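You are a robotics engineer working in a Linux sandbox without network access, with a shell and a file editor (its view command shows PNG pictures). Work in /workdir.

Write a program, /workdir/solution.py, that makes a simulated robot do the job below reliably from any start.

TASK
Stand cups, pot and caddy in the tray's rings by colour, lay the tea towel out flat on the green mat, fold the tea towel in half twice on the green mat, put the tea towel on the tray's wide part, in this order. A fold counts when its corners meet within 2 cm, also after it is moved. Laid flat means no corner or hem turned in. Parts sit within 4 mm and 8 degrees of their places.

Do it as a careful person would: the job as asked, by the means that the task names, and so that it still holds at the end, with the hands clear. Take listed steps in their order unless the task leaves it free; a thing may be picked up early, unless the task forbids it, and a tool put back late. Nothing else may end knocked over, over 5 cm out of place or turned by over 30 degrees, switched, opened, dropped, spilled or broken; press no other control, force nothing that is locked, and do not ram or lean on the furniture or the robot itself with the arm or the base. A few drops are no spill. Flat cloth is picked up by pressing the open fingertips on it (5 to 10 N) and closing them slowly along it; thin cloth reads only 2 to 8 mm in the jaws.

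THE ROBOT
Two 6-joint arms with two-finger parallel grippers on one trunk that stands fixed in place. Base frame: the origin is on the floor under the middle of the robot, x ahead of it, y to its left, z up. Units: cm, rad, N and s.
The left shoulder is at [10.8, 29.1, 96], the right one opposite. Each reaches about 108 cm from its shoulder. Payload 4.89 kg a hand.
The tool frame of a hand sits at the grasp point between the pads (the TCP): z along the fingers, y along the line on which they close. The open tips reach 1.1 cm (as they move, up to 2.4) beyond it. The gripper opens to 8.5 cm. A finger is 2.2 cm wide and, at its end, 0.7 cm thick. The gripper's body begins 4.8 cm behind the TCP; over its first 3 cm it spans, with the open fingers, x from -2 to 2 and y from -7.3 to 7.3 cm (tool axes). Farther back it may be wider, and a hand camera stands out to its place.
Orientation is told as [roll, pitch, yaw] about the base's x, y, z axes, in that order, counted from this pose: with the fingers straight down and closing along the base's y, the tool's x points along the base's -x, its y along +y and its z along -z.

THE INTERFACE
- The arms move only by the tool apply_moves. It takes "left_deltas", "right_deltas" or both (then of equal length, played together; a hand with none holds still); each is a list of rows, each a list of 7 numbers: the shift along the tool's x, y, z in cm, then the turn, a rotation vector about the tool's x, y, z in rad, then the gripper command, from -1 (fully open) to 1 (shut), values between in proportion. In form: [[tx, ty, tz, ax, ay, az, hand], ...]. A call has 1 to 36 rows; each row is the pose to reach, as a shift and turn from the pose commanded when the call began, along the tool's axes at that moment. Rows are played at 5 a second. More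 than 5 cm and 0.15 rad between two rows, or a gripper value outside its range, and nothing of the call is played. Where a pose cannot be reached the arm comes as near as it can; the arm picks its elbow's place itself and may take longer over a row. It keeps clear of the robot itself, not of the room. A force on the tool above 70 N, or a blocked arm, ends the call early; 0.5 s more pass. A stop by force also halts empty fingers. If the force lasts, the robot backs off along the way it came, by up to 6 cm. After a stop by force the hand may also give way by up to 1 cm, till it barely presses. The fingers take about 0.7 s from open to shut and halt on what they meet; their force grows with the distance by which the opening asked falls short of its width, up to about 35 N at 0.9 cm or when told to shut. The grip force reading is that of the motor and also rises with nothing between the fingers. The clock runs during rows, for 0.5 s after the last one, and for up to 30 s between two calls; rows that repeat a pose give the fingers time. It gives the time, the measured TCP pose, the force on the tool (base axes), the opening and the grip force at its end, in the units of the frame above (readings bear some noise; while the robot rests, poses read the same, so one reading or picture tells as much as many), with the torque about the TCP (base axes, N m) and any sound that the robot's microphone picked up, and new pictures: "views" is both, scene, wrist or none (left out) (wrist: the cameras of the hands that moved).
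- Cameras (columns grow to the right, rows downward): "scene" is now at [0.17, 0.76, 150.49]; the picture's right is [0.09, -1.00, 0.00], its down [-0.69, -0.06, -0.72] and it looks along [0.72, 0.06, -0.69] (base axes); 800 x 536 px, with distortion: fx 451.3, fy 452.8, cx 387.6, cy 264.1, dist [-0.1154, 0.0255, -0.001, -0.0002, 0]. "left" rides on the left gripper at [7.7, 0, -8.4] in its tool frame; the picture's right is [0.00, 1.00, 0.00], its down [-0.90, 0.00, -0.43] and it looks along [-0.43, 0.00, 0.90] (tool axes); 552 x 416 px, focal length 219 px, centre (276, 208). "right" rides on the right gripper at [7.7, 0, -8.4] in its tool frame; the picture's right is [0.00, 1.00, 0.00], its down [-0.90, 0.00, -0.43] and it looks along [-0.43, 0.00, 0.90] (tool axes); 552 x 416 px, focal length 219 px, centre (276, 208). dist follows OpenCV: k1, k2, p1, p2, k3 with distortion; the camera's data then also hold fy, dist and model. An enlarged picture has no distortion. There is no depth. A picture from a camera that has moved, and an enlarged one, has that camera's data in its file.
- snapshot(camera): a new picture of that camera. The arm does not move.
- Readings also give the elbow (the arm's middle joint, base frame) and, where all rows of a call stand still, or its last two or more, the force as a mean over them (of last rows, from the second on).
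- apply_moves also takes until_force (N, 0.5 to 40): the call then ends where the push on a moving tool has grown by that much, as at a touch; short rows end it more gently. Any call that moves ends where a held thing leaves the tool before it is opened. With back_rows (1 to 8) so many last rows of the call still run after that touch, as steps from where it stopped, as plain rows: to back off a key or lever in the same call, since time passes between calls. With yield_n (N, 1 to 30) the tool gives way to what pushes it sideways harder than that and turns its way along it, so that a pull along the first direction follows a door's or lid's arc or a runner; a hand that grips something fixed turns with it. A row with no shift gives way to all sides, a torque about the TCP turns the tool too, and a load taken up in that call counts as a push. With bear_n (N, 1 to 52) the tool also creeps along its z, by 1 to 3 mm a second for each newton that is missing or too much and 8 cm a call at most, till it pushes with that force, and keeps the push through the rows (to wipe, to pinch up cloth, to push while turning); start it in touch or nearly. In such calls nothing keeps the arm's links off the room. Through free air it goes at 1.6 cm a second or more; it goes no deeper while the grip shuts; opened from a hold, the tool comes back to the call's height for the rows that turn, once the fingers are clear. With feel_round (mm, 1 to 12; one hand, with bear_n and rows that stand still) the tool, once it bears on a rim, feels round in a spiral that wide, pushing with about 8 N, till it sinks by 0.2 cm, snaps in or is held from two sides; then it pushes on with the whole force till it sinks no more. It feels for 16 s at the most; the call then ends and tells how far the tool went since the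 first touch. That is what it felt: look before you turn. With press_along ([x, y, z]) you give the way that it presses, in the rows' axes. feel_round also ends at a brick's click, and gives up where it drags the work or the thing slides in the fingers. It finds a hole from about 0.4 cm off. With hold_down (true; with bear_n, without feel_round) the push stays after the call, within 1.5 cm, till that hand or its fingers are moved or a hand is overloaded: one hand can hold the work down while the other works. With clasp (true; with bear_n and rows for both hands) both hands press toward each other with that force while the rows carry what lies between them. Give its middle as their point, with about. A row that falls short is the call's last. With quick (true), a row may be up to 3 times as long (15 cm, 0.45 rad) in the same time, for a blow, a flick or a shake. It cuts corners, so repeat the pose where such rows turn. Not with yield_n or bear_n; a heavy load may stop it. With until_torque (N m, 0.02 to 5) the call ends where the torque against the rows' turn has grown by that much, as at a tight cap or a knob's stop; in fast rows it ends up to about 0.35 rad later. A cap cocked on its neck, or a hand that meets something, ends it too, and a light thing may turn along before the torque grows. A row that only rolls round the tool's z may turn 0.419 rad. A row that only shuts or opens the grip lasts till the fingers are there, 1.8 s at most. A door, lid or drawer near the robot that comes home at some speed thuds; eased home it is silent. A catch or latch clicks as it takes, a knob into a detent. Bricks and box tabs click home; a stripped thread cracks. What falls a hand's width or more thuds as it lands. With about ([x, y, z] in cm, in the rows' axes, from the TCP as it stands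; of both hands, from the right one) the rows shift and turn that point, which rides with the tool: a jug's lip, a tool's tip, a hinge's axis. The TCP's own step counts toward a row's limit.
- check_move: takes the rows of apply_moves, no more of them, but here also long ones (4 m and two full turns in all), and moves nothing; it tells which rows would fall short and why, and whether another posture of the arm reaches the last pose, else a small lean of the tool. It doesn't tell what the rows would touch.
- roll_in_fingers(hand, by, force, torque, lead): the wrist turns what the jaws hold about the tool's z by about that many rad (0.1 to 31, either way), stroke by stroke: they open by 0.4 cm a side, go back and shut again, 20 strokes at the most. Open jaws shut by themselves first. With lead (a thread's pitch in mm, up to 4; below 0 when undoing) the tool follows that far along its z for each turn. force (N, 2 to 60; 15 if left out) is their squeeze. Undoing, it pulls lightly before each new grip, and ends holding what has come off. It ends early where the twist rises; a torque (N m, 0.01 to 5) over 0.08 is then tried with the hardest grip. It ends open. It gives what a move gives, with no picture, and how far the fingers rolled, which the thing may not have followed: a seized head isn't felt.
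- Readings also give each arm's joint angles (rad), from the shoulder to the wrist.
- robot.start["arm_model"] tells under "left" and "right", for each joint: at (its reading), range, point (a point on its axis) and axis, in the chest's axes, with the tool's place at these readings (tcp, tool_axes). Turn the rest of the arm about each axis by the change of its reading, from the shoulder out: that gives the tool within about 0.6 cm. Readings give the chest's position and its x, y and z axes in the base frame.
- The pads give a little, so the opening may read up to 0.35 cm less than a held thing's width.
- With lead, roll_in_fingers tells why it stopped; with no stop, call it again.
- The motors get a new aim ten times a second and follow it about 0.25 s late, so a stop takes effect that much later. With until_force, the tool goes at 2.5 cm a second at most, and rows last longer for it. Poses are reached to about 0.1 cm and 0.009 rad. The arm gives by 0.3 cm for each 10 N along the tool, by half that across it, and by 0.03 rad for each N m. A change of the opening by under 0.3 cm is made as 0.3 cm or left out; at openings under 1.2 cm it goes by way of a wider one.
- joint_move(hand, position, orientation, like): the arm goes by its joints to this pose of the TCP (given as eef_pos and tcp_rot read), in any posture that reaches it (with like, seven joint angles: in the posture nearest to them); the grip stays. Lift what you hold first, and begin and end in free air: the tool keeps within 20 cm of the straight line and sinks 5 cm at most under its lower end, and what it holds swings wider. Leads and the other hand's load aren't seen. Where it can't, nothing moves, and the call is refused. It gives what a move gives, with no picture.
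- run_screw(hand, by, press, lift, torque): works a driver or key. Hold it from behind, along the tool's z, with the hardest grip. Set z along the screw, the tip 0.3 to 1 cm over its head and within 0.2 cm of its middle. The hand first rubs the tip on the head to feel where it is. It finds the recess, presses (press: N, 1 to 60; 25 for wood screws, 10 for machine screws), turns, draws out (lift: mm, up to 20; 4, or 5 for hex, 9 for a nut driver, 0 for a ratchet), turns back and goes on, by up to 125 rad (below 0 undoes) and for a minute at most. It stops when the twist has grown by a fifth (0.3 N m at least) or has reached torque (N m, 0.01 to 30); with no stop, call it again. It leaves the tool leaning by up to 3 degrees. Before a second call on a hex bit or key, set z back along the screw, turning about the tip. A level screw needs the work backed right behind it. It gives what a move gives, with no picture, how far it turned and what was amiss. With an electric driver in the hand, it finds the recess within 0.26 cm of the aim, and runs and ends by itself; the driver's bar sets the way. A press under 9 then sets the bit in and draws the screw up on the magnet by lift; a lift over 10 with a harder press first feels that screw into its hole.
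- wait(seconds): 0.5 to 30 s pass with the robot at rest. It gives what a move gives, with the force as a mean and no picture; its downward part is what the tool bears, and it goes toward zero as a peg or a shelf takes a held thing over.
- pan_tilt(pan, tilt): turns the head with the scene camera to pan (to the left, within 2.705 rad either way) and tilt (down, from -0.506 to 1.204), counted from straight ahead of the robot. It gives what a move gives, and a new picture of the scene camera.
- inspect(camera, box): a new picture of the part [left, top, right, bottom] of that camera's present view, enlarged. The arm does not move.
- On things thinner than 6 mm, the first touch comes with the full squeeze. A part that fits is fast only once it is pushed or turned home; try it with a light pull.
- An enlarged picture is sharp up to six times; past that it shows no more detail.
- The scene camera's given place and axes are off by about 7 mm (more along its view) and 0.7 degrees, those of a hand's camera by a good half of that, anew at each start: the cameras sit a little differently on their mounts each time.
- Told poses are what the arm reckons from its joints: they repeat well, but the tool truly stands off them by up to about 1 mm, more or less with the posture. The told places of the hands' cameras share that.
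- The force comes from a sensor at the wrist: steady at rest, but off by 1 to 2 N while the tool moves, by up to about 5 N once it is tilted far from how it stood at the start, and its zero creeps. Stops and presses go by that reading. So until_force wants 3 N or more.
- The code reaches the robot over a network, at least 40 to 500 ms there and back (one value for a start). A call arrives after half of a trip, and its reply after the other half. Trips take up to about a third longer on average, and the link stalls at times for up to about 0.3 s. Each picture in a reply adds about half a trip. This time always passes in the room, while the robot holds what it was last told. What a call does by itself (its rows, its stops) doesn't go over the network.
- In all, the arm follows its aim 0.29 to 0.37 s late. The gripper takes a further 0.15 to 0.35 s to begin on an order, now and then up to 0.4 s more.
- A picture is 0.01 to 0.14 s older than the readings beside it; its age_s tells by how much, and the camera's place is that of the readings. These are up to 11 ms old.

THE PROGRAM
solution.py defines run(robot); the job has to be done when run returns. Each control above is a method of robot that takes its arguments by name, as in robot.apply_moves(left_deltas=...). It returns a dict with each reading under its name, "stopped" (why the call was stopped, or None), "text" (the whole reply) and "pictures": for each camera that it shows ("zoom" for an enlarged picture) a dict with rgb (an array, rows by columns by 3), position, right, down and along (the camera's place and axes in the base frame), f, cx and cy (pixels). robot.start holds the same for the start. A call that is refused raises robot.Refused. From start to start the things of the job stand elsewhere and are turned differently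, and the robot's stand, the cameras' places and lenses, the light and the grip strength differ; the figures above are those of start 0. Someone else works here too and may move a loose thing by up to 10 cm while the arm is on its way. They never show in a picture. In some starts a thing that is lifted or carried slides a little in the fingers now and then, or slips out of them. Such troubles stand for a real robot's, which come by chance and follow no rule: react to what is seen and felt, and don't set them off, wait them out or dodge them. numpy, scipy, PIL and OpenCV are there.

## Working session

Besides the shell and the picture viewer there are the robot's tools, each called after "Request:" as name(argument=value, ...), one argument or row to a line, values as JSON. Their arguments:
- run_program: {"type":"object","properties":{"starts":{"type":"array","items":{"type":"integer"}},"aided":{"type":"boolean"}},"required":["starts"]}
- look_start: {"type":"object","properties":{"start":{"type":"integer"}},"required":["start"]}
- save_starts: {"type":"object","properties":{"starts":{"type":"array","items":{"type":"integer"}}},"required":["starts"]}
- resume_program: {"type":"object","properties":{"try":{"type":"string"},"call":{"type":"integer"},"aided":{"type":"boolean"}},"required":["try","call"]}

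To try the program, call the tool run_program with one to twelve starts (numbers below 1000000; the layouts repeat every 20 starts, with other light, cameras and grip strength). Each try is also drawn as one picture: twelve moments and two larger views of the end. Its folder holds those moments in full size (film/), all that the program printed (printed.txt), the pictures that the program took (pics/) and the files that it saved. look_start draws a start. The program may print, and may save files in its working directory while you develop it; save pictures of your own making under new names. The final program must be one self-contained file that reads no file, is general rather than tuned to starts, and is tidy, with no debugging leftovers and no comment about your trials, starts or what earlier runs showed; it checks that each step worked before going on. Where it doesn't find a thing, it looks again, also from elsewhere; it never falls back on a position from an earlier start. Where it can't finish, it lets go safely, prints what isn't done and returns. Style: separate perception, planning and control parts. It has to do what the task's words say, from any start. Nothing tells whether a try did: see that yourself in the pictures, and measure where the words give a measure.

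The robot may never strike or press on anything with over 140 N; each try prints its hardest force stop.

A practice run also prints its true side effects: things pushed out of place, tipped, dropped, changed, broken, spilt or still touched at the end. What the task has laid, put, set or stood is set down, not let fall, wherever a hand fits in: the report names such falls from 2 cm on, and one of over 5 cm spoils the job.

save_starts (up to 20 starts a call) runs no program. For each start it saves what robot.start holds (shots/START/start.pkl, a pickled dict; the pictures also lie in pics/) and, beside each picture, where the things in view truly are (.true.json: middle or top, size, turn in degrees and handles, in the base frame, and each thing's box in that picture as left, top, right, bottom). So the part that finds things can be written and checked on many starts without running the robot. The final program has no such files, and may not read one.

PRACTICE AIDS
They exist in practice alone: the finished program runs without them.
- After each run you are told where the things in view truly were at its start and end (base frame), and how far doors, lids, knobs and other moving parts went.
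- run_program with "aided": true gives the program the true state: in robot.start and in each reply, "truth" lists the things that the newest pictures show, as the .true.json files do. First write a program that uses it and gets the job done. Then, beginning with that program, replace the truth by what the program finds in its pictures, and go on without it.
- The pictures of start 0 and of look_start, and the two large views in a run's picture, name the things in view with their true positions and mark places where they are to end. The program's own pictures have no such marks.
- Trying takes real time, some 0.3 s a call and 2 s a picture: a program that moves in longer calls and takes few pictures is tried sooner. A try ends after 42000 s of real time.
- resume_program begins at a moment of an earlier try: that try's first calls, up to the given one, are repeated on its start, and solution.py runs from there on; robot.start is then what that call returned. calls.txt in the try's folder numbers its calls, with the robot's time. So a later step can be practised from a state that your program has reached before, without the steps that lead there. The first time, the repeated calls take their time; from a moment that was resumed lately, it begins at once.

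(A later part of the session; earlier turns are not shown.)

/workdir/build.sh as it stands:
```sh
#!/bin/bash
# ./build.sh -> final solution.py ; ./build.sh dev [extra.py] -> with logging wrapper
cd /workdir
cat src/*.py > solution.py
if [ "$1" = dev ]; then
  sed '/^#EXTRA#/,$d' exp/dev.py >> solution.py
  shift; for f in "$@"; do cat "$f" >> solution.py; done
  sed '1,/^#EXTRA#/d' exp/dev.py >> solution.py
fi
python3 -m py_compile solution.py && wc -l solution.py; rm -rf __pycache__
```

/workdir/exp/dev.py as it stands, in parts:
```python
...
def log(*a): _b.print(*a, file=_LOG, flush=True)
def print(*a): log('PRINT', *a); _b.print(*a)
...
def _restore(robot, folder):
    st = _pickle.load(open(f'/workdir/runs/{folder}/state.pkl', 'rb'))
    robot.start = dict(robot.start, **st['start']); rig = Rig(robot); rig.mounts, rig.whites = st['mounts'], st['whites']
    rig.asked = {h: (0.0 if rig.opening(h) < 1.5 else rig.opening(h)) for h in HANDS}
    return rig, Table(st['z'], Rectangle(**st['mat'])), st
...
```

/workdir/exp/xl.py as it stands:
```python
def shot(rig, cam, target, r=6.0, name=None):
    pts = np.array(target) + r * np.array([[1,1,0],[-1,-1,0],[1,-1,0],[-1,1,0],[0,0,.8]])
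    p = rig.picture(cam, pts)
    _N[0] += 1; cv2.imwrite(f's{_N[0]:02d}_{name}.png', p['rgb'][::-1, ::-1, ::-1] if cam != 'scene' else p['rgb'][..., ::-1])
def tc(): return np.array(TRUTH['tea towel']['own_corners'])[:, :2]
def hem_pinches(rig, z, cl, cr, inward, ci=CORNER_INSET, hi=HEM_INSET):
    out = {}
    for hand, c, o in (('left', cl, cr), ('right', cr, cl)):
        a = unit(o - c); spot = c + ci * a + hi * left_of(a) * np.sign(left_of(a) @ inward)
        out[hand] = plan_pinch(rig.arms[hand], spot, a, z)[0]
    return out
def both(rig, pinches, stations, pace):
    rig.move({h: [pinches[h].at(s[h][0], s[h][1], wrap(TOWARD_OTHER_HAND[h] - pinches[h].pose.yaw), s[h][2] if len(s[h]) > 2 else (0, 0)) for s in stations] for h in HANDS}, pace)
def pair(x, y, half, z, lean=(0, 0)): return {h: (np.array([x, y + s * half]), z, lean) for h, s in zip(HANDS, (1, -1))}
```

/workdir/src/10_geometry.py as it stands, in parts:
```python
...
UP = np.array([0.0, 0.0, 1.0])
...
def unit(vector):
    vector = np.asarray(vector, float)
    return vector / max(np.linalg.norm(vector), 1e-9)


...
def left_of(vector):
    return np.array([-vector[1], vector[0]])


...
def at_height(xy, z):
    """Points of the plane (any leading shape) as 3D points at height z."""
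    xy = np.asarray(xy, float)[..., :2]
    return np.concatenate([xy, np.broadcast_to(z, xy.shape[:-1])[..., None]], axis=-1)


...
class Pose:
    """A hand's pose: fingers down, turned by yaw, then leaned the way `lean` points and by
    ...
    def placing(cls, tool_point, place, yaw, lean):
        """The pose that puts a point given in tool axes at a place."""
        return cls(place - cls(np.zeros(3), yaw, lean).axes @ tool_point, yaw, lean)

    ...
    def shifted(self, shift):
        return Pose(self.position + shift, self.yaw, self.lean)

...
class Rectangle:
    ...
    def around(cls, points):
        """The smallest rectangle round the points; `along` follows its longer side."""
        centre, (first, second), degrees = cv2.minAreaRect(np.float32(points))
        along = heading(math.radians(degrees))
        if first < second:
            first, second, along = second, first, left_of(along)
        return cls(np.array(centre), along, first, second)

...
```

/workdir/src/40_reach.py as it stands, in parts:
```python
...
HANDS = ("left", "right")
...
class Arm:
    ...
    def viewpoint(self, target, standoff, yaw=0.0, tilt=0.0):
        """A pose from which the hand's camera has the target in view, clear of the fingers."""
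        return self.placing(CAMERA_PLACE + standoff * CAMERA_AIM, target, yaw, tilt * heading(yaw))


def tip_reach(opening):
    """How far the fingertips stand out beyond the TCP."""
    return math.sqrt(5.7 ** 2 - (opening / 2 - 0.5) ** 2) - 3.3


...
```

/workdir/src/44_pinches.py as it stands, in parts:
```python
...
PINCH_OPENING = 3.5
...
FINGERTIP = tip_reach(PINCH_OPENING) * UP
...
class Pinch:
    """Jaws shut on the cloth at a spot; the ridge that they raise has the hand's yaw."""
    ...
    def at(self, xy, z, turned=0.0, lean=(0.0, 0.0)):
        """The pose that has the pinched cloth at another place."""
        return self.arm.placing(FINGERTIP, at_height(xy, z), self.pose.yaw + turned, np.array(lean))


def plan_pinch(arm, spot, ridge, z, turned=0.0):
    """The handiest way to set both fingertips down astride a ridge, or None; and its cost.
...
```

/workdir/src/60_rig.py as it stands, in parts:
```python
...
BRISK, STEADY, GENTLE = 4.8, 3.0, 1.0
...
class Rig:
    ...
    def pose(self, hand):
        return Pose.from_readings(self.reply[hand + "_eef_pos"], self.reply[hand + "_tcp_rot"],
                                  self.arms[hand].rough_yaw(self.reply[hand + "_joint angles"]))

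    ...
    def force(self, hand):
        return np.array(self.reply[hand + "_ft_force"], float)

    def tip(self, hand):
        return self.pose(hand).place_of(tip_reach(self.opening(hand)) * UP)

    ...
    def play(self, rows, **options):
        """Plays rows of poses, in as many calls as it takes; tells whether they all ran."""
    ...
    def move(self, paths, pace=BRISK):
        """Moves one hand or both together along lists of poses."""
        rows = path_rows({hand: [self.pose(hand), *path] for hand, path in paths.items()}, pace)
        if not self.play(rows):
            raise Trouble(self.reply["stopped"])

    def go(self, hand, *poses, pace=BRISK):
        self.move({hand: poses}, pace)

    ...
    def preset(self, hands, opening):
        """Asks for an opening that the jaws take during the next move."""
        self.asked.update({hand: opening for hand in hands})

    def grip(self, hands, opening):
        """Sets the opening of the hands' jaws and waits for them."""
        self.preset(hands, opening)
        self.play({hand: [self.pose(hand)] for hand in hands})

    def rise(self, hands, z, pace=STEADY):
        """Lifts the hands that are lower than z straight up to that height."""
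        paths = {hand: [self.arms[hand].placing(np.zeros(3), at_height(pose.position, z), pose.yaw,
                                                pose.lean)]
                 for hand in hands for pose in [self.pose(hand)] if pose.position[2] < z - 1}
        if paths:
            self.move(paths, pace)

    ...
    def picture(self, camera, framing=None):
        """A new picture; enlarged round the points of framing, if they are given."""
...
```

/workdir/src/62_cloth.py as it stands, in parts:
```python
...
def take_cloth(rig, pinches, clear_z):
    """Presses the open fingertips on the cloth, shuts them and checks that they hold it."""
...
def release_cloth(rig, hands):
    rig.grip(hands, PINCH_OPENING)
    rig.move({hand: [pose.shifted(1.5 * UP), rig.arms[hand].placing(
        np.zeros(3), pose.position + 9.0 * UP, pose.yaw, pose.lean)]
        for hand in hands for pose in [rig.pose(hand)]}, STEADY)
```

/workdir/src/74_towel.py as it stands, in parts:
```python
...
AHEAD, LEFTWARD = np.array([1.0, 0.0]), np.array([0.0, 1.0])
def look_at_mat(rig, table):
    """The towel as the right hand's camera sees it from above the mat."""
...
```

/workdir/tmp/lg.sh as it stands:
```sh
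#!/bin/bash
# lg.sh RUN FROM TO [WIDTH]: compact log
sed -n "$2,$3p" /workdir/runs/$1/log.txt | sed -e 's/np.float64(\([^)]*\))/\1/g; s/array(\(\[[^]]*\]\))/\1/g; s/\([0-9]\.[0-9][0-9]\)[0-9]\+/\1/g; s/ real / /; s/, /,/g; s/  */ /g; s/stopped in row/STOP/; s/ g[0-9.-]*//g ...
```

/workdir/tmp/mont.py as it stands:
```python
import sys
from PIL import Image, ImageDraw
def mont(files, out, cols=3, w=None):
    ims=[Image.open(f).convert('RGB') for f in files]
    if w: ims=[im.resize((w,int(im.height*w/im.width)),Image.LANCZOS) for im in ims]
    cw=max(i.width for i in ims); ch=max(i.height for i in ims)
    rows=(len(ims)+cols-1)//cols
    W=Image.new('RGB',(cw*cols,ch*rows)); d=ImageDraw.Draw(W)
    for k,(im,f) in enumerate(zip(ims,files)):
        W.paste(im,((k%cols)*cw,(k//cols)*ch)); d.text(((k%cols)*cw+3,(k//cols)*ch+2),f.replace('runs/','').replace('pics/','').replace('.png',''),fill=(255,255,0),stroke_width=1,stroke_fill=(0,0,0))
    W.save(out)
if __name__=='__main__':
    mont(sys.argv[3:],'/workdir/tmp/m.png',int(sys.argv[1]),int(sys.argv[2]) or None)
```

Request:
resume_program(
  try="008_start1",
  call=85,
  aided=true,
)

```text
start 1: the program ran to its end; ended at 225 s after 32 calls; force stops 0; side effects: none; picture: runs/011_start1/film.png
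truly, at the start (base frame, cm): tea tray middle [89.1, 35.4, 73.0], turned -1.0 degrees; small tea cup middle [64.2, 16.4, 74.6], turned -98.0 degrees; small tea cup middle [93.2, 15.1, 74.6], turned 136.0 degrees; sugar pot middle [53.0, 20.7, 74.8], turned 40.0 degrees; tea caddy middle [80.2, 15.9, 74.8], turned 12.0 degrees; tea towel middle [62.6, 38.7, 73.8], its own corners [[67.2, 50.2, 72.1], [59.4, 44.7, 72.1], [65.4, 24.5, 72.1], [63.4, 33.5, 75.0]], 22% lying open; green mat top [79.0, -15.2, 72.0], turned -90.0 degrees; tray's wide part top [92.9, 35.3, 72.6], turned -1.0 degrees
truly, at the end (base frame, cm): tea tray middle [89.1, 35.4, 73.0], turned -1.0 degrees; small tea cup middle [64.2, 16.4, 74.6], turned -98.0 degrees; small tea cup middle [93.2, 15.1, 74.6], turned 136.0 degrees; sugar pot middle [53.0, 20.7, 74.8], turned 40.0 degrees; tea caddy middle [80.2, 15.9, 74.8], turned 12.0 degrees; tea towel middle [75.2, -14.3, 72.4], its own corners [[82.2, 7.5, 72.1], [76.0, 7.3, 72.5], [76.3, -35.9, 72.4], [78.8, -35.6, 72.1]], 44% lying open; green mat top [79.0, -15.2, 72.0], turned -90.0 degrees; tray's wide part top [92.9, 35.3, 72.6], turned -1.0 degrees
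```

```bash
cd /workdir; cat > tmp/pl.sh <<'E'
#!/bin/bash
# pl.sh RUN: picture lines + widths only, and a montage
grep -E 'pic |>|PRINT|Error|END|^[a-z]' /workdir/runs/$1/log.txt | sed -e 's/np.float64(\([^)]*\))/\1/g; s/array(\(\[[^]]*\]\))/\1/g; s/, /,/g; s/  */ /g; s/ pic [a-z]* towel//; s/,7\([0-9]\.[0-9]\)\]/,\1]/g' | uniq -f1 | cut -c1-${2:-200}
E
chmod +x tmp/pl.sh; tmp/pl.sh 011_start1; python3 tmp/mont.py 4 400 runs/011_start1/s*.png runs/011_start1/top*.png
```

```text
 1 [[85.0,9.8,2.5],[56.2,8.7,2.1],[62.5,-33.1,2.2],[85.2,-33.7,2.2]] 0.95 74.0
 > pull_taut 39.96276339335557
 11 [[81.5,7.9,2.1],[55.7,7.4,2.1],[55.8,-36.0,2.1],[79.8,-35.5,2.1]] 0.9 73.8
 14 [[82.4,7.8,2.1],[55.7,7.4,2.1],[55.8,-36.0,2.1],[79.5,-35.4,2.1]] 0.9 74.2
 > look_at_mat ('top3 area 1182','[ 69.3 -14.22] 43.8 x 28.0 dir 90 dent 1.0')
 21 [[82.2,7.6,2.1],[57.1,7.5,2.1],[57.0,-36.0,2.1],[78.8,-35.7,2.1]] 0.85 73.9
 23 [[82.3,7.5,2.1],[71.8,7.4,7.3],[71.4,-36.1,7.6],[78.7,-35.6,2.1]] 0.48 80.0
 25 [[82.3,7.5,2.1],[76.0,7.4,2.3],[76.1,-36.0,2.5],[78.8,-35.6,2.1]] 0.44 73.9
 27 [[82.2,7.5,2.1],[76.0,7.4,2.7],[76.3,-35.9,2.5],[78.8,-35.6,2.1]] 0.44 73.6
 29 [[82.2,7.5,2.1],[76.0,7.3,2.5],[76.3,-35.9,2.4],[78.8,-35.6,2.1]] 0.44 73.6
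 > look_at_mat ('top10 area 589','[ 75.28 -14.54] 45.2 x 14.6 dir 88 dent 1.8')
END real 544
```

View /workdir/tmp/m.png

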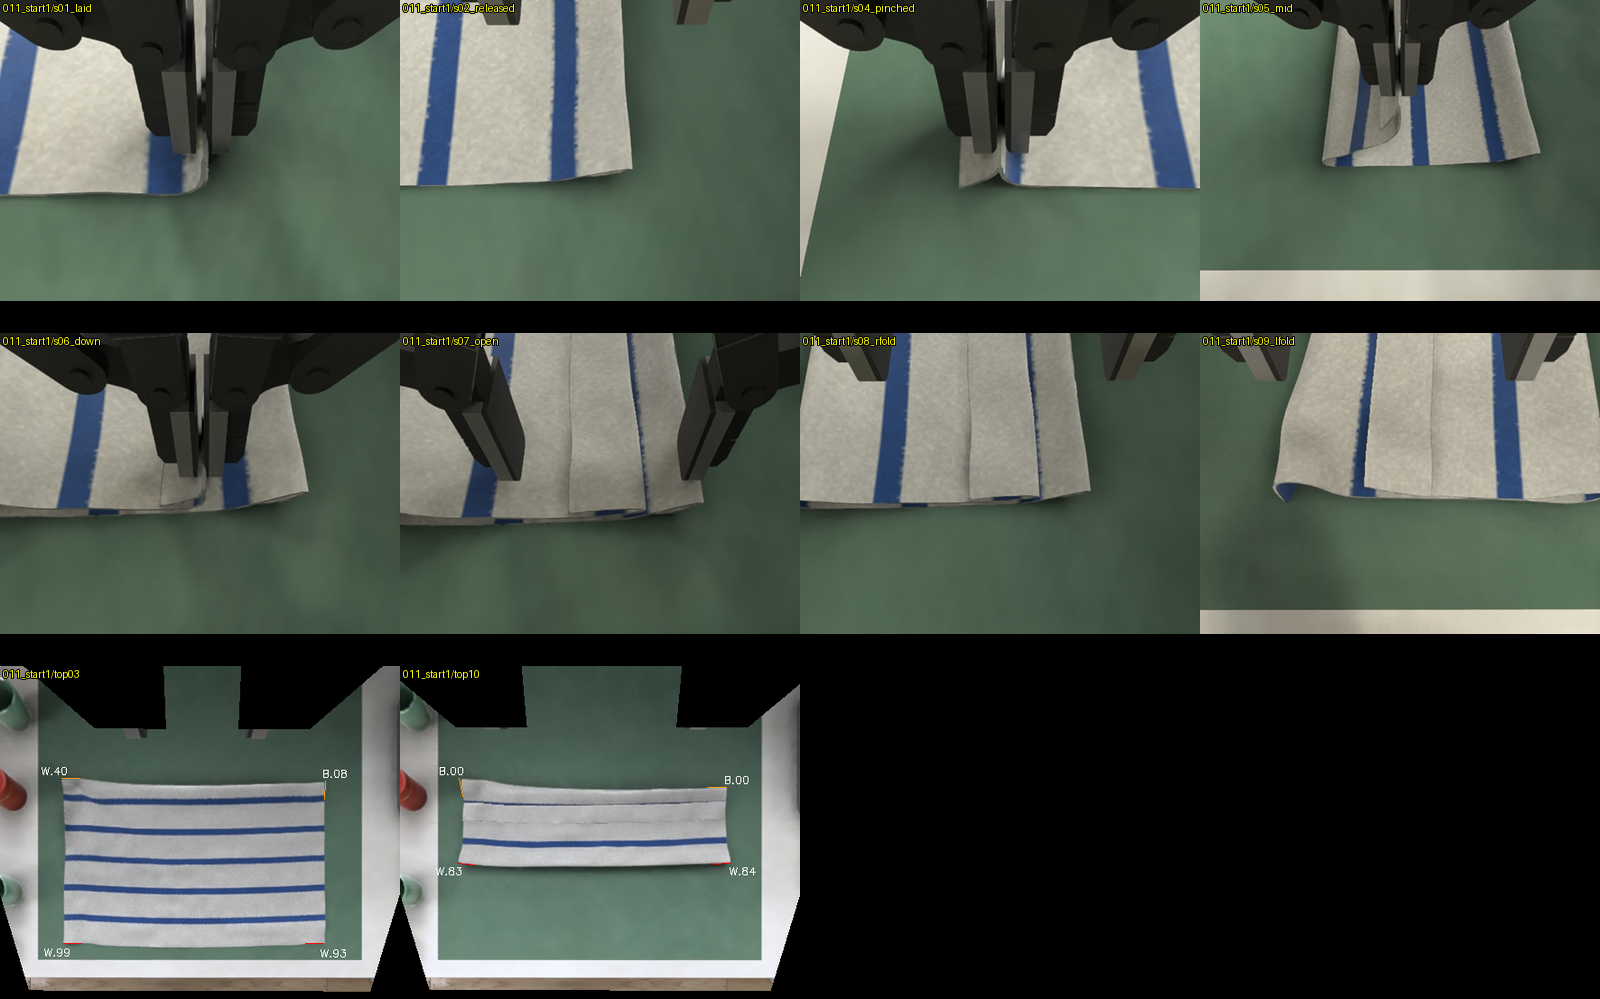

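```bash
cd /workdir
grep -n '' runs/011_start1/calls.txt | sed -n '96,103p'
cat > exp/x4.py <<'E'
def press_at(rig, P, z, force=4.0):
    rig.move({h: [p.at(p.spot, z + 8), p.pose.shifted(3.0 * UP)] for h, p in P.items()})
    un = {h: rig.force(h)[2] for h in P}
    rig.move({h: [p.pose.shifted(0.8 * UP), p.pose] for h, p in P.items()}, GENTLE)
    return un
def run(robot):
    rig, table, st = _restore(robot, '008_start1'); CAP[0] = 3500
    z = table.z; edge = table.near_x - 4
    rig.picture('scene'); c = tc()
    P = hem_pinches(rig, z, c[1], c[2], AHEAD, 4.0, 2.6)
    press_at(rig, P, z)
    rig.move({h: [p.pose.shifted(np.array([-6.0, 0, 0]))] for h, p in P.items()}, 1.0)
    rig.rise(HANDS, z + 10)
    look_at_mat(rig, table); c = tc()
    ml, mr = c[1] + (14.5, 0), c[2] + (14.5, 0)
    P = hem_pinches(rig, z, ml, mr, AHEAD, 2.2, 0.0)
    take_cloth(rig, P, z + 10)
    shot(rig, 'right', rig.tip('right'), 6, 'pinched')
    def st(dx, h): return {k: (P[k].spot + (dx, 0), z + h) for k in HANDS}
    both(rig, P, [st(0, 16), st(-8, 15.5)], 3.0)
    shot(rig, 'scene', at_height(rig.tip('right'), z + 8) + (0, 18, 0), 22, 'hang')
    both(rig, P, [st(-3, 9), st(4, 4), st(10, 1.0)], 2.0)
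    shot(rig, 'right', rig.tip('right'), 6, 'laid')
    release_cloth(rig, HANDS)
    shot(rig, 'right', at_height(rig.tip('right'), z) - (6, 0, 0), 9, 'released')
    tw = look_at_mat(rig, table); c = tc()
    r = Rectangle.around(tw.outline); mid = np.array([r.centre[0], c[:, 1].mean()])
    p = plan_pinch(rig.arms['left'], mid, AHEAD, z + 0.15)[0]
    rig.go('right', rig.arms['right'].viewpoint(at_height(mid, z + 8), 48.0, 0.9, 0.5))
    take_cloth(rig, {'left': p}, z + 10)
    shot(rig, 'left', rig.tip('left'), 7, 'pinch2')
    rig.go('left', p.at(mid, z + 24), p.at(mid - (0, 9), z + 23), pace=3.0)
    shot(rig, 'scene', at_height(mid - (0, 9), z + 10), 16, 'hang2')
    rig.go('left', p.at(mid - (0, 2), z + 14), p.at(mid + (0, 9), z + 5), p.at(mid + (0, 17), z + 1.2), pace=2.0)
    shot(rig, 'left', rig.tip('left'), 7, 'laid2')
    release_cloth(rig, ['left'])
    shot(rig, 'left', at_height(rig.tip('left'), z) - (0, 8, 0), 13, 'released2')
    look_at_mat(rig, table)
E
./build.sh dev exp/xl.py exp/x4.py
```

```text
96:96 192.4 s inspect
97:97 193.8 s apply_moves
98:98 195.5 s apply_moves
99:99 195.5 s inspect
100:100 199.1 s apply_moves
101:101 199.1 s inspect
102:102 203.2 s apply_moves
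103:103 205.1 s apply_moves
1763 solution.py
```

Request:
resume_program(
  try="011_start1",
  call=99,
  aided=true,
)

```text
start 1: the program ran to its end; ended at 263 s after 38 calls; force stops 0; side effects: none; picture: runs/012_start1/film.png
truly, at the start (base frame, cm): tea tray middle [89.1, 35.4, 73.0], turned -1.0 degrees; small tea cup middle [64.2, 16.4, 74.6], turned -98.0 degrees; small tea cup middle [93.2, 15.1, 74.6], turned 136.0 degrees; sugar pot middle [53.0, 20.7, 74.8], turned 40.0 degrees; tea caddy middle [80.2, 15.9, 74.8], turned 12.0 degrees; tea towel middle [62.6, 38.7, 73.8], its own corners [[67.2, 50.2, 72.1], [59.4, 44.7, 72.1], [65.4, 24.5, 72.1], [63.4, 33.5, 75.0]], 22% lying open; green mat top [79.0, -15.2, 72.0], turned -90.0 degrees; tray's wide part top [92.9, 35.3, 72.6], turned -1.0 degrees
truly, at the end (base frame, cm): tea tray middle [89.1, 35.4, 73.0], turned -1.0 degrees; small tea cup middle [64.2, 16.4, 74.6], turned -98.0 degrees; small tea cup middle [93.2, 15.1, 74.6], turned 136.0 degrees; sugar pot middle [53.0, 20.7, 74.8], turned 40.0 degrees; tea caddy middle [80.2, 15.9, 74.8], turned 12.0 degrees; tea towel middle [69.0, -8.7, 73.3], its own corners [[72.2, -9.7, 72.1], [63.6, -16.6, 72.1], [62.2, -17.7, 72.1], [75.4, -21.6, 72.5]], 25% lying open; green mat top [79.0, -15.2, 72.0], turned -90.0 degrees; tray's wide part top [92.9, 35.3, 72.6], turned -1.0 degrees
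```

```bash
cd /workdir; tmp/pl.sh 012_start1; grep -o 'w0\.[0-9]*' runs/012_start1/log.txt | uniq | tr '\n' ' '; head -2 runs/012_start1/log.txt | cut -c1-40;  python3 tmp/mont.py 4 400 runs/012_start1/s*.png runs/012_start1/top*.png
```

```text
 1 [[82.4,7.8,2.1],[55.7,7.4,2.1],[55.8,-36.0,2.1],[79.5,-35.4,2.1]] 0.9 74.2
 7 [[79.0,7.6,2.2],[49.8,7.4,2.1],[50.1,-36.1,2.1],[79.3,-35.5,2.1]] 1.0 72.9
 > look_at_mat ('top1 area 1136','[ 66.22 -14.27] 43.8 x 26.4 dir 90 dent 0.6')
 13 [[77.6,7.7,2.2],[51.4,7.4,2.1],[51.7,-36.2,2.1],[77.9,-35.8,2.1]] 0.92 74.1
 15 [[56.2,7.5,3.7],[56.0,7.1,3.5],[56.1,-36.1,3.9],[56.2,-36.0,4.2]] 0.11 88.5
 17 [[61.7,7.7,2.1],[61.0,7.5,2.1],[62.3,-35.6,2.1],[64.3,-35.6,3.7]] 0.49 74.3
 20 [[61.6,7.7,2.1],[61.0,7.5,2.1],[62.4,-35.6,2.1],[64.3,-35.5,3.8]] 0.5 74.0
 > look_at_mat ('top6 area 666','[ 68.35 -14.29] 44.6 x 15.7 dir 90 dent 1.6')
 29 [[61.8,7.0,2.1],[61.0,6.3,2.1],[61.8,-34.1,2.1],[63.9,-34.0,3.7]] 0.46 75.1
 31 [[73.1,-15.1,2.3],[63.6,-22.1,3.8],[64.0,-22.9,3.8],[70.5,-23.5,3.5]] 0.1 96.0
 33 [[72.2,-9.7,2.1],[63.6,-16.5,2.1],[62.3,-17.6,2.1],[75.4,-21.6,2.4]] 0.25 77.0
 36 [[72.2,-9.7,2.1],[63.6,-16.6,2.1],[62.2,-17.7,2.1],[75.4,-21.6,2.5]] 0.25 77.0
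 > look_at_mat ('top11 area 340','[69.22 -8.58] 25.9 x 17.0 dir 90 dent 4.2')
END real 1033
w0.31 w0.24 w0.19   1 pic scene towel [[82.4, 7.8, 72.1], 
  2 real  463 t 198.3 n9 l [58.32, 3.39,
```

View /workdir/tmp/m.png

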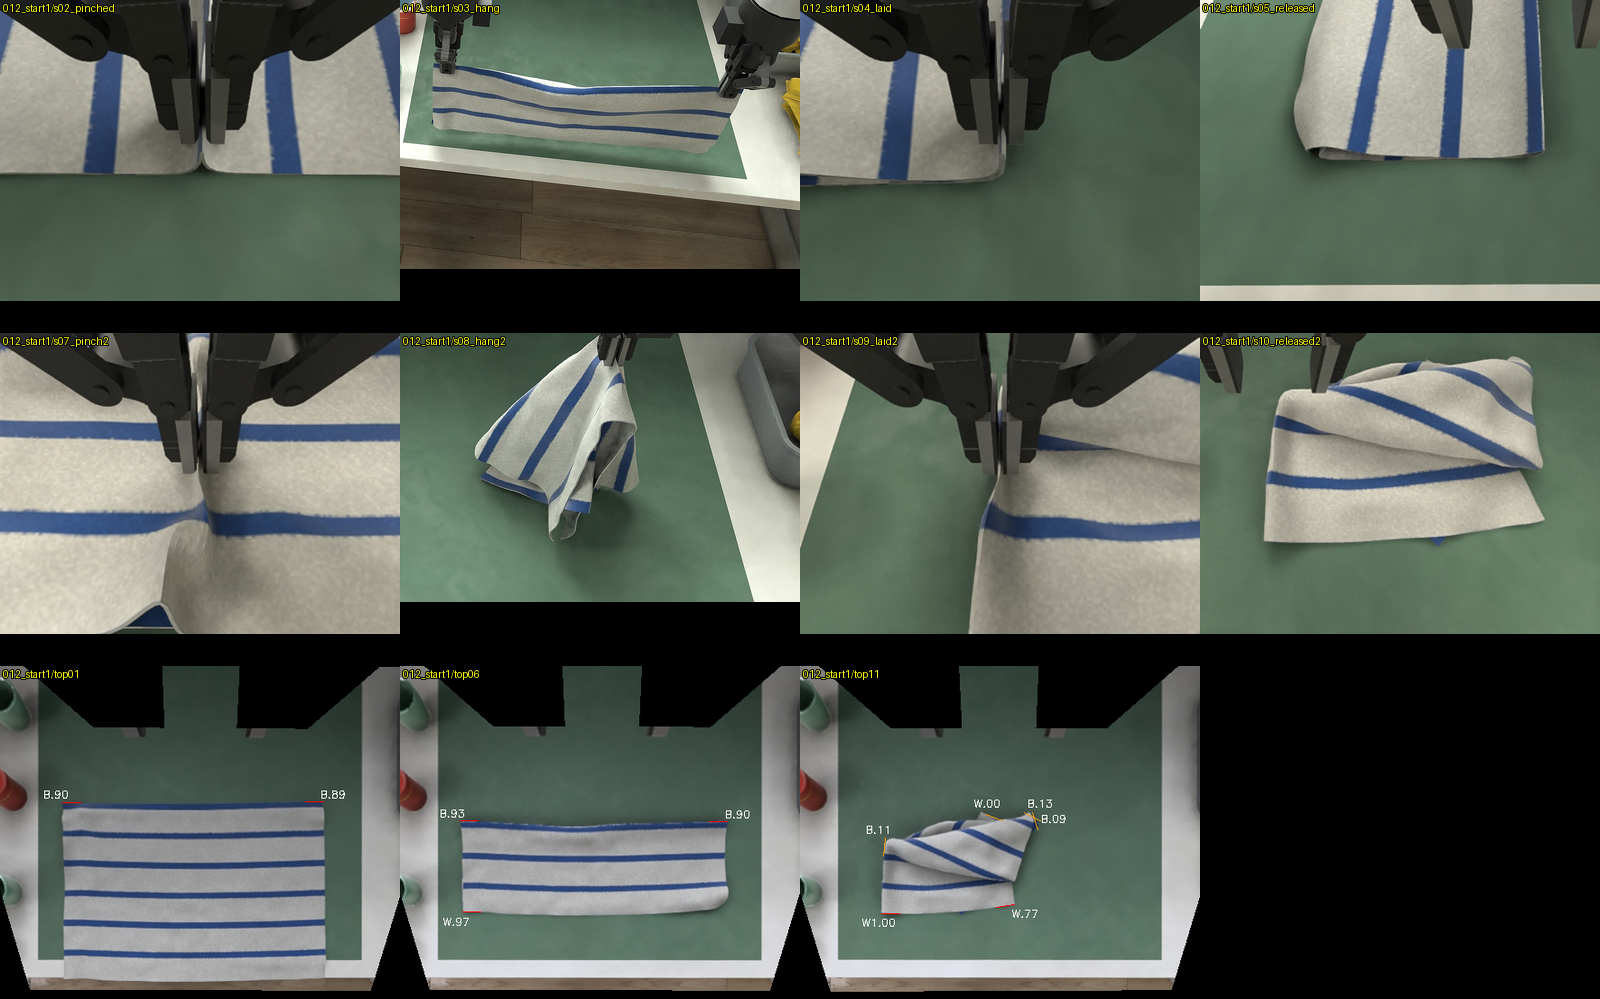

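```bash
cd /workdir
tmp/lg.sh 012_start1 23 31 130; sed -n '119,123p' runs/012_start1/calls.txt
cat > exp/x5.py <<'E'
def press(rig, h, p, opening, force, z):
    pose = p.pose.shifted((tip_reach(opening) - tip_reach(PINCH_OPENING)) * UP)
    rig.preset([h], opening)
    rig.go(h, pose.shifted(6 * UP), pose.shifted(2.5 * UP))
    un = rig.force(h)[2]
    rig.go(h, pose.shifted((0.2 - force * 0.03) * UP), pace=1.0)
    ex = rig.force(h)[2] - un - force
    if abs(ex) > 1.5: rig.play({h: [rig.pose(h).shifted(ex * 0.04 * UP)]})
def run(robot):
    rig, table, st = _restore(robot, '008_start1'); CAP[0] = 3500
    z = table.z
    rig.picture('scene'); c = tc(); h = 'left'
    for name, y, opening, force in (('a', 0, 3.5, 12), ('c', -8, 3.5, 8), ('b', -17, 6.0, 6), ('d', -26, 3.5, 22)):
        p = plan_pinch(rig.arms[h], np.array([62.3, y]), AHEAD, z + 0.15)[0]
        if name == 'c':
            press(rig, h, p, opening, 4, z)
            robot_rows = [[0, 0, 0, 0, 0, 0, float(1 - 2 * w / 8.5)] for w in (3.5, 3.5, 3.1, 2.7, 2.3, 1.9, 1.5, 1.0, 0, 0, 0, 0)]
            rig.reply = rig.robot.apply_moves(left_deltas=robot_rows, bear_n=8.0); rig.asked[h] = 0.0
        else:
            press(rig, h, p, opening, force, z)
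            rig.grip([h], 0.0)
        shot(rig, h, rig.tip(h), 5, name)
        rig.grip([h], opening)
        rig.go(h, rig.pose(h).shifted(5 * UP))
    look_at_mat(rig, table)
E
./build.sh dev exp/xl.py exp/x5.py
```

```text
 22 pic right towel [[61.6,7.7,72.1],[61.0,7.5,72.1],[62.4,-35.6,72.1],[64.3,-35.5,73.8]] 0.5 74.0
 > look_at_mat ('top6 area 666','[ 68.35 -14.29] 44.6 x 15.7 dir 90 dent 1.6')
 23 825 t 238.4 n12 r [54.79,-30.94,111.64] [ 0. -0.5 0.89] F[-1.0,-1.5,-0.1] w3.53 
 24 838 t 242.1 n15 l [68.51,-13.93,78.38] [0. 0.01 0. ] F[-0.5,-0.6,-0.1] w3.53 
 25 844 t 244.0 n6 l [68.33,-13.95,74.6] [ 0. -0. 0.] F[-0.4,-0.7,0.5] w3.53 
 26 851 t 244.9 n1 l [68.34,-13.99,74.49] [ 0. -0.01 0. ] F[-0.8,-0.3,3.3] w3.53 
 27 860 t 245.8 n1 l [68.35,-13.99,74.49] [ 0. -0.01 0. ] F[-1.2,-0.1,4.5] w3.53 
 28 894 t 248.5 n1 l [68.36,-14.02,74.61] [ 0. -0.01 0. ] F[-1.2,-0.3,6.4] w0.19 
 29 pic left towel [[61.8,7.0,72.1],[61.0,6.3,72.1],[61.8,-34.1,72.1],[63.9,-34.0,73.7]] 0.46 75.1
119 231.6 s inspect
120 235.1 s apply_moves
121 235.2 s inspect
122 238.4 s apply_moves
123 242.1 s apply_moves
1750 solution.py
```

Request:
resume_program(
  try="012_start1",
  call=121,
  aided=true,
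)

```text
start 1: the program ran to its end; ended at 287 s after 31 calls; force stops 0; side effects: none; picture: runs/013_start1/film.png
truly, at the start (base frame, cm): tea tray middle [89.1, 35.4, 73.0], turned -1.0 degrees; small tea cup middle [64.2, 16.4, 74.6], turned -98.0 degrees; small tea cup middle [93.2, 15.1, 74.6], turned 136.0 degrees; sugar pot middle [53.0, 20.7, 74.8], turned 40.0 degrees; tea caddy middle [80.2, 15.9, 74.8], turned 12.0 degrees; tea towel middle [62.6, 38.7, 73.8], its own corners [[67.2, 50.2, 72.1], [59.4, 44.7, 72.1], [65.4, 24.5, 72.1], [63.4, 33.5, 75.0]], 22% lying open; green mat top [79.0, -15.2, 72.0], turned -90.0 degrees; tray's wide part top [92.9, 35.3, 72.6], turned -1.0 degrees
truly, at the end (base frame, cm): tea tray middle [89.1, 35.4, 73.0], turned -1.0 degrees; small tea cup middle [64.2, 16.4, 74.6], turned -98.0 degrees; small tea cup middle [93.2, 15.1, 74.6], turned 136.0 degrees; sugar pot middle [53.0, 20.7, 74.8], turned 40.0 degrees; tea caddy middle [80.2, 15.9, 74.8], turned 12.0 degrees; tea towel middle [66.6, -13.0, 72.4], its own corners [[60.4, 7.3, 72.1], [59.8, 7.0, 72.1], [56.3, -29.1, 72.1], [58.5, -32.5, 73.1]], 48% lying open; green mat top [79.0, -15.2, 72.0], turned -90.0 degrees; tray's wide part top [92.9, 35.3, 72.6], turned -1.0 degrees
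```

```bash
cd /workdir; tmp/lg.sh 013_start1 1 60 100;  python3 tmp/mont.py 3 500 runs/013_start1/s*.png runs/013_start1/top*.png
```

```text
 1 pic scene towel [[61.6,7.7,72.1],[61.0,7.5,72.1],[62.4,-35.6,72.1],[64.3,-35.5,73.8]] 0.5 74.0
 2 377 t 238.3 n10 l [62.43,-0.01,76.97] [0. 0.01 0.01] F[-0.9,-0.5,-0.3] w3.53 
 3 388 t 240.1 n5 l [62.29,-0.01,74.57] [ 0. -0. -0.] F[-1.1,0.4,4.4] w3.53 
 4 397 t 241.0 n1 l [62.3,-0.02,74.55] [ 0. -0.01 -0. ] F[-2.9,1.1,10.5] w3.55 
 5 416 t 242.5 n1 l [62.43,-0.03,74.64] [-0. -0.01 -0. ] F[-1.2,-0.2,13.1] w0.24 
 6 pic left towel [[60.8,5.7,72.1],[60.2,4.8,72.2],[61.4,-34.1,72.1],[63.2,-34.0,73.8]] 0.48 74.1
 7 445 t 244.7 n1 l [62.41,-0.02,74.71] [-0. -0.01 -0. ] F[-0.7,-0.7,0.0] w3.53 
 8 457 t 246.2 n4 l [62.35,-0.03,78.99] [-0. -0. -0.] F[-0.2,-0.4,-0.5] w3.55 
 9 462 t 247.7 n4 l [62.28,-7.99,77.02] [ 0.01 -0. -0. ] F[-0.3,-0.6,0.3] w3.55 
 10 472 t 249.4 n5 l [62.29,-7.95,74.59] [-0. 0.01 -0. ] F[-0.9,-0.4,2.4] w3.55 
 11 480 t 250.3 n1 l [62.28,-7.95,74.59] [-0. 0.01 -0. ] F[-0.7,-0.7,2.3] w3.55 
 12 508 t 253.8 n12 l [62.39,-8.0,74.67] [-0.01 0.01 -0. ] F[-1.4,-1.8,8.4] w0.65 
 13 pic left towel [[60.6,7.3,72.1],[60.0,7.0,72.1],[60.6,-32.7,72.1],[62.4,-32.7,73.8]] 0.47 74.6
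 14 522 t 256.1 n1 l [62.38,-8.01,74.72] [-0. 0.01 -0. ] F[-0.5,-0.3,-0.3] w3.53 
 15 527 t 257.6 n4 l [62.3,-7.97,79.25] [-0. 0.01 -0. ] F[-0.8,-0.6,-0.3] w3.53 
 16 529 t 259.2 n4 l [62.29,-17.05,76.54] [ 0.01 0. -0. ] F[-0.5,0.1,0.0] w6.0 
 17 536 t 260.9 n5 l [62.34,-17.0,74.16] [-0. -0. 0.01] F[-0.6,-0.5,2.9] w6.05 
 18 543 t 261.9 n1 l [62.35,-17.0,74.14] [-0. 0. 0.01] F[-0.7,-0.4,4.4] w6.05 
 19 576 t 264.8 n1 l [62.45,-17.0,74.67] [-0. -0.01 0.01] F[-0.3,-1.1,13.2] w0.79 
 20 pic left towel [[60.4,7.4,72.1],[59.8,7.1,72.1],[57.4,-29.8,72.1],[59.8,-30.3,73.4]] 0.46 74.7
 21 602 t 267.4 n1 l [62.43,-16.98,74.7] [-0. -0.01 0.01] F[-0.7,-0.7,-0.2] w6.05 
 22 611 t 268.9 n4 l [62.38,-16.97,79.03] [-0. -0.01 0.01] F[-1.0,-0.1,-0.5] w6.05 
 23 614 t 270.4 n4 l [62.28,-26.03,76.95] [-0. 0. -0.] F[-0.1,-0.2,0.3] w3.55 
 24 621 t 272.1 n5 l [62.27,-25.98,74.5] [-0. 0. 0.] F[-2.2,-0.3,9.3] w3.55 
 25 629 t 273.9 n1 l [62.31,-26.01,74.48] [-0. -0. 0.] F[-3.3,1.3,17.9] w3.6 
 26 663 t 279.6 n1 l [62.46,-25.95,74.59] [-0. -0. 0.] F[-1.2,4.1,19.3] w0.29 
 27 pic left towel [[60.4,7.3,72.1],[59.8,7.0,72.1],[57.8,-28.0,72.7],[59.6,-31.3,73.0]] 0.46 74.3
 28 686 t 281.9 n1 l [62.45,-25.96,74.68] [-0. -0.01 0. ] F[-0.9,0.1,0.3] w3.53 
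 29 695 t 283.4 n4 l [62.33,-25.99,78.47] [0. 0.01 0. ] F[-0.6,-0.5,-0.4] w3.53 
 30 703 t 287.3 n16 l [57.96,33.86,95.94] [ 0. -0.01 -0.6 ] F[-1.0,-0.7,0.0] w3.53 r [66.93,-15.25,1
 31 pic right towel [[60.4,7.3,72.1],[59.8,7.0,72.1],[56.3,-29.1,72.1],[58.5,-32.5,73.1]] 0.48 74.0
 > look_at_mat ('top5 area 634','[ 66.81 -12.76] 44.0 x 17.7 dir 84 dent 2.8')
END 704
```

View /workdir/tmp/m.png

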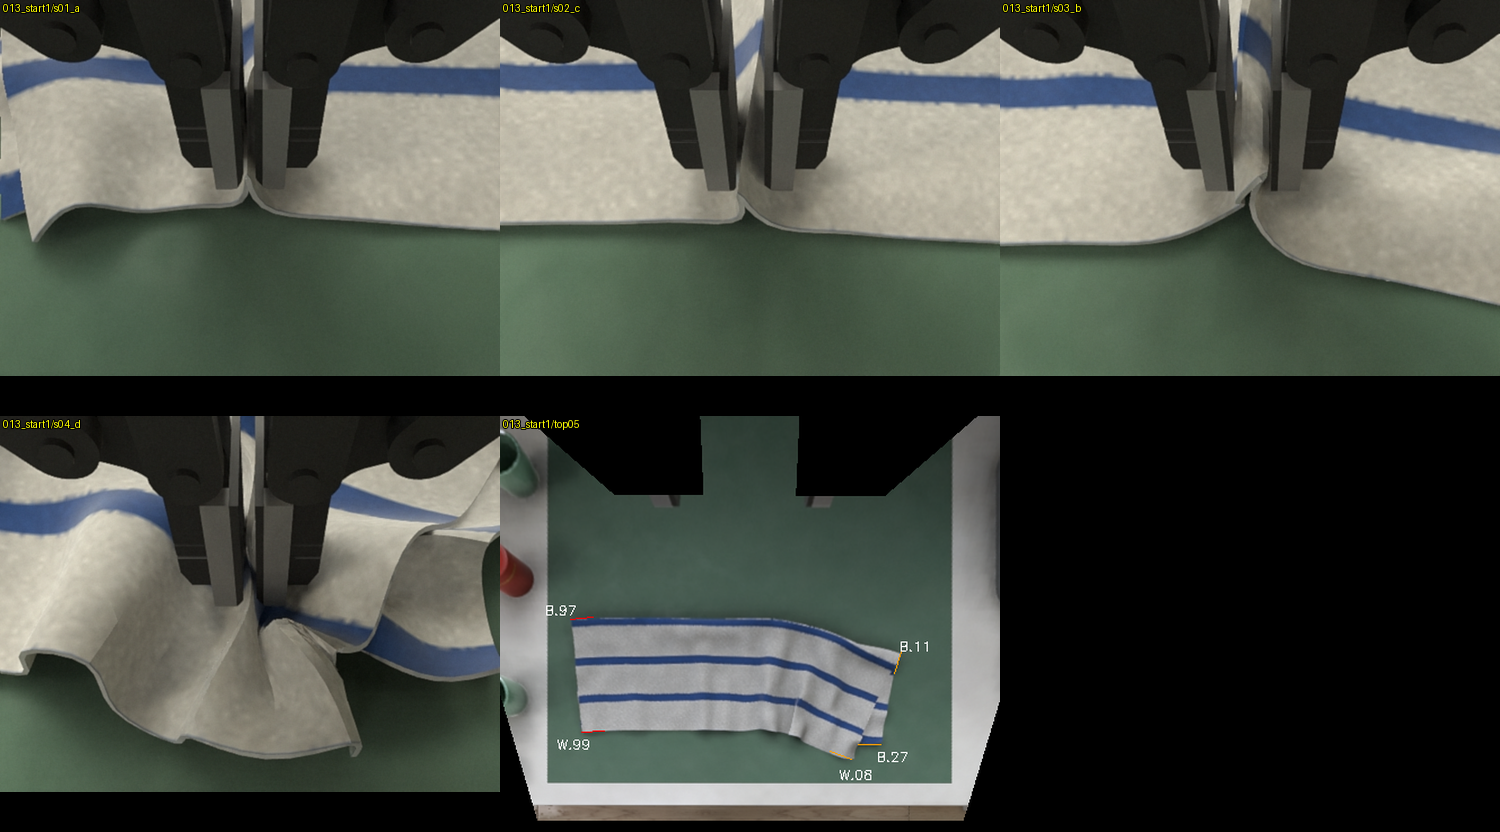

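```bash
cd /workdir
cat exp/kin.py; python3 - <<'E'
import pickle
s=pickle.load(open('/workdir/shots/0/start.pkl','rb'))
for h in ('left','right'): print(h, s['arm_model'][h])
E
```

```text
class ArmModel:
    """Forward and inverse kinematics of one arm, from the robot's own description."""
    def __init__(self, model, chest_pos, chest_axes):
        self.used = [i for i, a in enumerate(model['axis']) if np.linalg.norm(a) > 0.5]
        C = np.array(chest_axes, float).T
        self.at = np.array(model['at'], float)[self.used]
        self.range = np.array(model['range'], float)[self.used]
        self.points = np.array(model['point'], float)[self.used] @ C.T + chest_pos
        axes = np.array(model['axis'], float)[self.used] @ C.T
        self.axes = axes / np.linalg.norm(axes, axis=1, keepdims=True)
        self.tcp = C @ np.array(model['tcp'], float) + chest_pos
        self.tool = Rot.from_matrix(C @ np.array(model['tool_axes'], float).T).as_matrix()
    def forward(self, q):
        R, t = np.eye(3), np.zeros(3)
        turns = Rot.from_rotvec(self.axes * (q - self.at)[:, None]).as_matrix()
        points, axes = [], []
        for turn, point, axis in zip(turns, self.points, self.axes):
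            points.append(R @ point + t); axes.append(R @ axis)
            t = t + R @ (point - turn @ point); R = R @ turn
        return R @ self.tcp + t, R @ self.tool, np.array(points), np.array(axes)
    def inverse(self, p, R, q, margin=0.0):
        q = np.array(q, float)
        lo, hi = self.range[:, 0] + 0.02, self.range[:, 1] - 0.02
        lo[2] += margin
        for _ in range(60):
            p1, R1, points, axes = self.forward(q)
            e = np.r_[p - p1, 30 * Rot.from_matrix(R @ R1.T).as_rotvec()]
            if np.linalg.norm(e) < 0.03: return q
            J = np.r_[np.cross(axes, p1 - points).T, 30 * axes.T]
            dq = J.T @ np.linalg.solve(J @ J.T + 2.0 * np.eye(6), e)
            q = np.clip(q + dq * min(1, 0.4 / np.abs(dq).max()), lo, hi)
        return None
def leaning(yaw, lean_dir, lean):
    """tool straight down turned by yaw, then fingers leaned toward the horizontal direction lean_dir"""
    ax = np.array([math.sin(lean_dir), -math.cos(lean_dir), 0])
    return Rot.from_rotvec(ax * lean).as_matrix() @ rpy(0, 0, yaw)
left {'at': [-0.3557, 0.18186, 0.0, 1.6441, 1.82457, 1.56992, -0.35465], 'range': [[-2.96706, 2.96706], [-1.65806, 1.95477], [0.0, 0.0], [0.03491, 2.86234], [-1.15192, 4.76475], [-2.96706, 2.96706], [-3.05433, 3.05433]], 'point': [[6.0, 42.0, 0.0], [10.81, 29.06, 0.0], [10.81, 29.06, 0.0], [13.45, 44.02, 41.8], [49.0, 57.23, 31.9], [53.43, 45.32, 31.9], [62.79, 48.79, 21.89]], 'axis': [[0.0, 0.0, -1.0], [-0.3482, 0.9374, 0.0], [0.0, 0.0, 0.0], [-0.3482, 0.9374, 0.0], [0.3482, -0.9374, 0.0], [0.9374, 0.3482, -0.0014], [0.001, 0.0013, 1.0]], 'slides': [False, False, False, False, False, False, False], 'tcp': [62.78, 48.77, 7.69], 'tool_axes': [[-1.0, -0.001, 0.001], [-0.001, 1.0, -0.0013], [-0.001, -0.0013, -1.0]]}
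right {'at': [0.318, 0.18448, 0.0, 1.6366, 1.8216, 1.57045, 0.31887], 'range': [[-2.96706, 2.96706], [-1.65806, 1.95477], [0.0, 0.0], [0.03491, 2.86234], [-1.15192, 4.76475], [-2.96706, 2.96706], [-3.05433, 3.05433]], 'point': [[6.0, -42.0, 0.0], [1.69, -28.89, 0.0], [1.69, -28.89, 0.0], [13.19, -38.9, 41.78], [49.26, -27.03, 32.07], [45.29, -14.96, 32.07], [54.79, -11.83, 22.07]], 'axis': [[0.0, 0.0, 1.0], [-0.3126, 0.9499, 0.0], [0.0, 0.0, 0.0], [-0.3126, 0.9499, 0.0], [0.3126, -0.9499, 0.0], [-0.9499, -0.3126, -0.0004], [0.0003, 0.0005, -1.0]], 'slides': [False, False, False, False, False, False, False], 'tcp': [54.8, -11.82, 7.87], 'tool_axes': [[-1.0, 0.001, -0.0003], [0.001, 1.0, 0.0005], [0.0003, 0.0005, -1.0]]}
```

```bash
cd /workdir; cat >> exp/xl.py <<'E'
def slow_take(rig, P, z, opening=PINCH_OPENING, force=8.0):
    rig.rise(P, z + 10, BRISK); rig.preset(P, opening)
    dz = (tip_reach(opening) - tip_reach(PINCH_OPENING)) * UP
    rig.move({h: [p.at(p.spot, z + 10), p.pose.shifted(3.0 * UP)] for h, p in P.items()})
    rig.move({h: [p.pose.shifted(dz + 0.8 * UP), p.pose.shifted(dz)] for h, p in P.items()}, GENTLE)
    ws = [opening] * 3 + list(np.arange(opening - 0.4, 1.3, -0.4)) + [1.0, 0, 0, 0, 0]
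    rows = [[0, 0, 0, 0, 0, 0, float(1 - 2 * w / 8.5)] for w in ws]
    rig.reply = rig.robot.apply_moves(**{h + '_deltas': rows for h in P}, bear_n=force); rig.preset(P, 0.0)
def follow(rig, P, track, pace):
    rig.move({h: [p.at(p.spot + (dx, dy), zz) for dx, dy, zz in track] for h, p in P.items()}, pace)
E
cat > exp/x6.py <<'E'
def run(robot):
    rig, table, st = _restore(robot, '008_start1'); CAP[0] = 3500
    z = table.z; edge = table.near_x - 4
    rig.picture('scene'); c = tc()
    near, far = (c[1] + c[2]) / 2, (c[0] + c[3]) / 2; a = unit(far - near)
    P = {'left': plan_pinch(rig.arms['left'], near + 1.8 * a, a, z)[0], 'right': plan_pinch(rig.arms['right'], far - 1.8 * a, -a, z)[0]}
    P['right'] = Pinch(rig.arms['right'], P['right'].spot, Pose.placing(FINGERTIP, at_height(P['right'].spot, z), math.pi - 0.02, (0, 0)))
    rig.preset(HANDS, PINCH_OPENING)
    rig.go('right', P['right'].at(P['right'].spot, z + 12))
    slow_take(rig, P, z)
    shot(rig, 'left', rig.tip('left'), 6, 'pinch1')
    follow(rig, P, [(0, 0, z + 12), (5, -5, z + 22)], 3.0)
    shot(rig, 'scene', at_height(rig.tip('left'), z + 10) + (12, 0, 0), 18, 'hang1')
    follow(rig, P, [(5, 2, z + 18), (5, 20, z + 4), (5, 24, z + 1)], 2.5)
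    release_cloth(rig, HANDS)
    tw = look_at_mat(rig, table); c = tc()
    r = Rectangle.around(tw.outline); a = left_of(r.along); a = a * np.sign(a[1]); mid = r.centre + (c[:, 0].mean() - r.centre[0], 0)
    P = {h: plan_pinch(rig.arms[h], mid + s * (r.width / 2 - 2.1) * a, -s * a, z + 0.15)[0] for h, s in zip(HANDS, (1, -1))}
    slow_take(rig, P, z)
    shot(rig, 'right', rig.tip('right'), 6, 'pinch2r'); shot(rig, 'left', rig.tip('left'), 6, 'pinch2l')
    x0 = mid[0]
    follow(rig, P, [(0, 0, z + 15), (edge - 4 - x0, 0, z + 16)], 3.0)
    shot(rig, 'scene', at_height(rig.tip('left'), z + 8) - (0, 9, 0), 16, 'hang2')
    follow(rig, P, [(edge - 4 - x0, 0, z + 7), (edge + 4 - x0, 0, z + 5), (table.near_x + 16 - x0, 0, z + 3), (table.near_x + 19 - x0, 0, z + 1.2)], 2.5)
    release_cloth(rig, HANDS)
    shot(rig, 'right', at_height(rig.tip('right'), z) - (6, 0, 0), 9, 'released')
    look_at_mat(rig, table)
E
./build.sh dev exp/xl.py exp/x6.py; sed -n '105,107p' runs/012_start1/calls.txt
```

```text
1762 solution.py
105 207.7 s apply_moves
106 207.8 s inspect
107 211.8 s apply_moves
```

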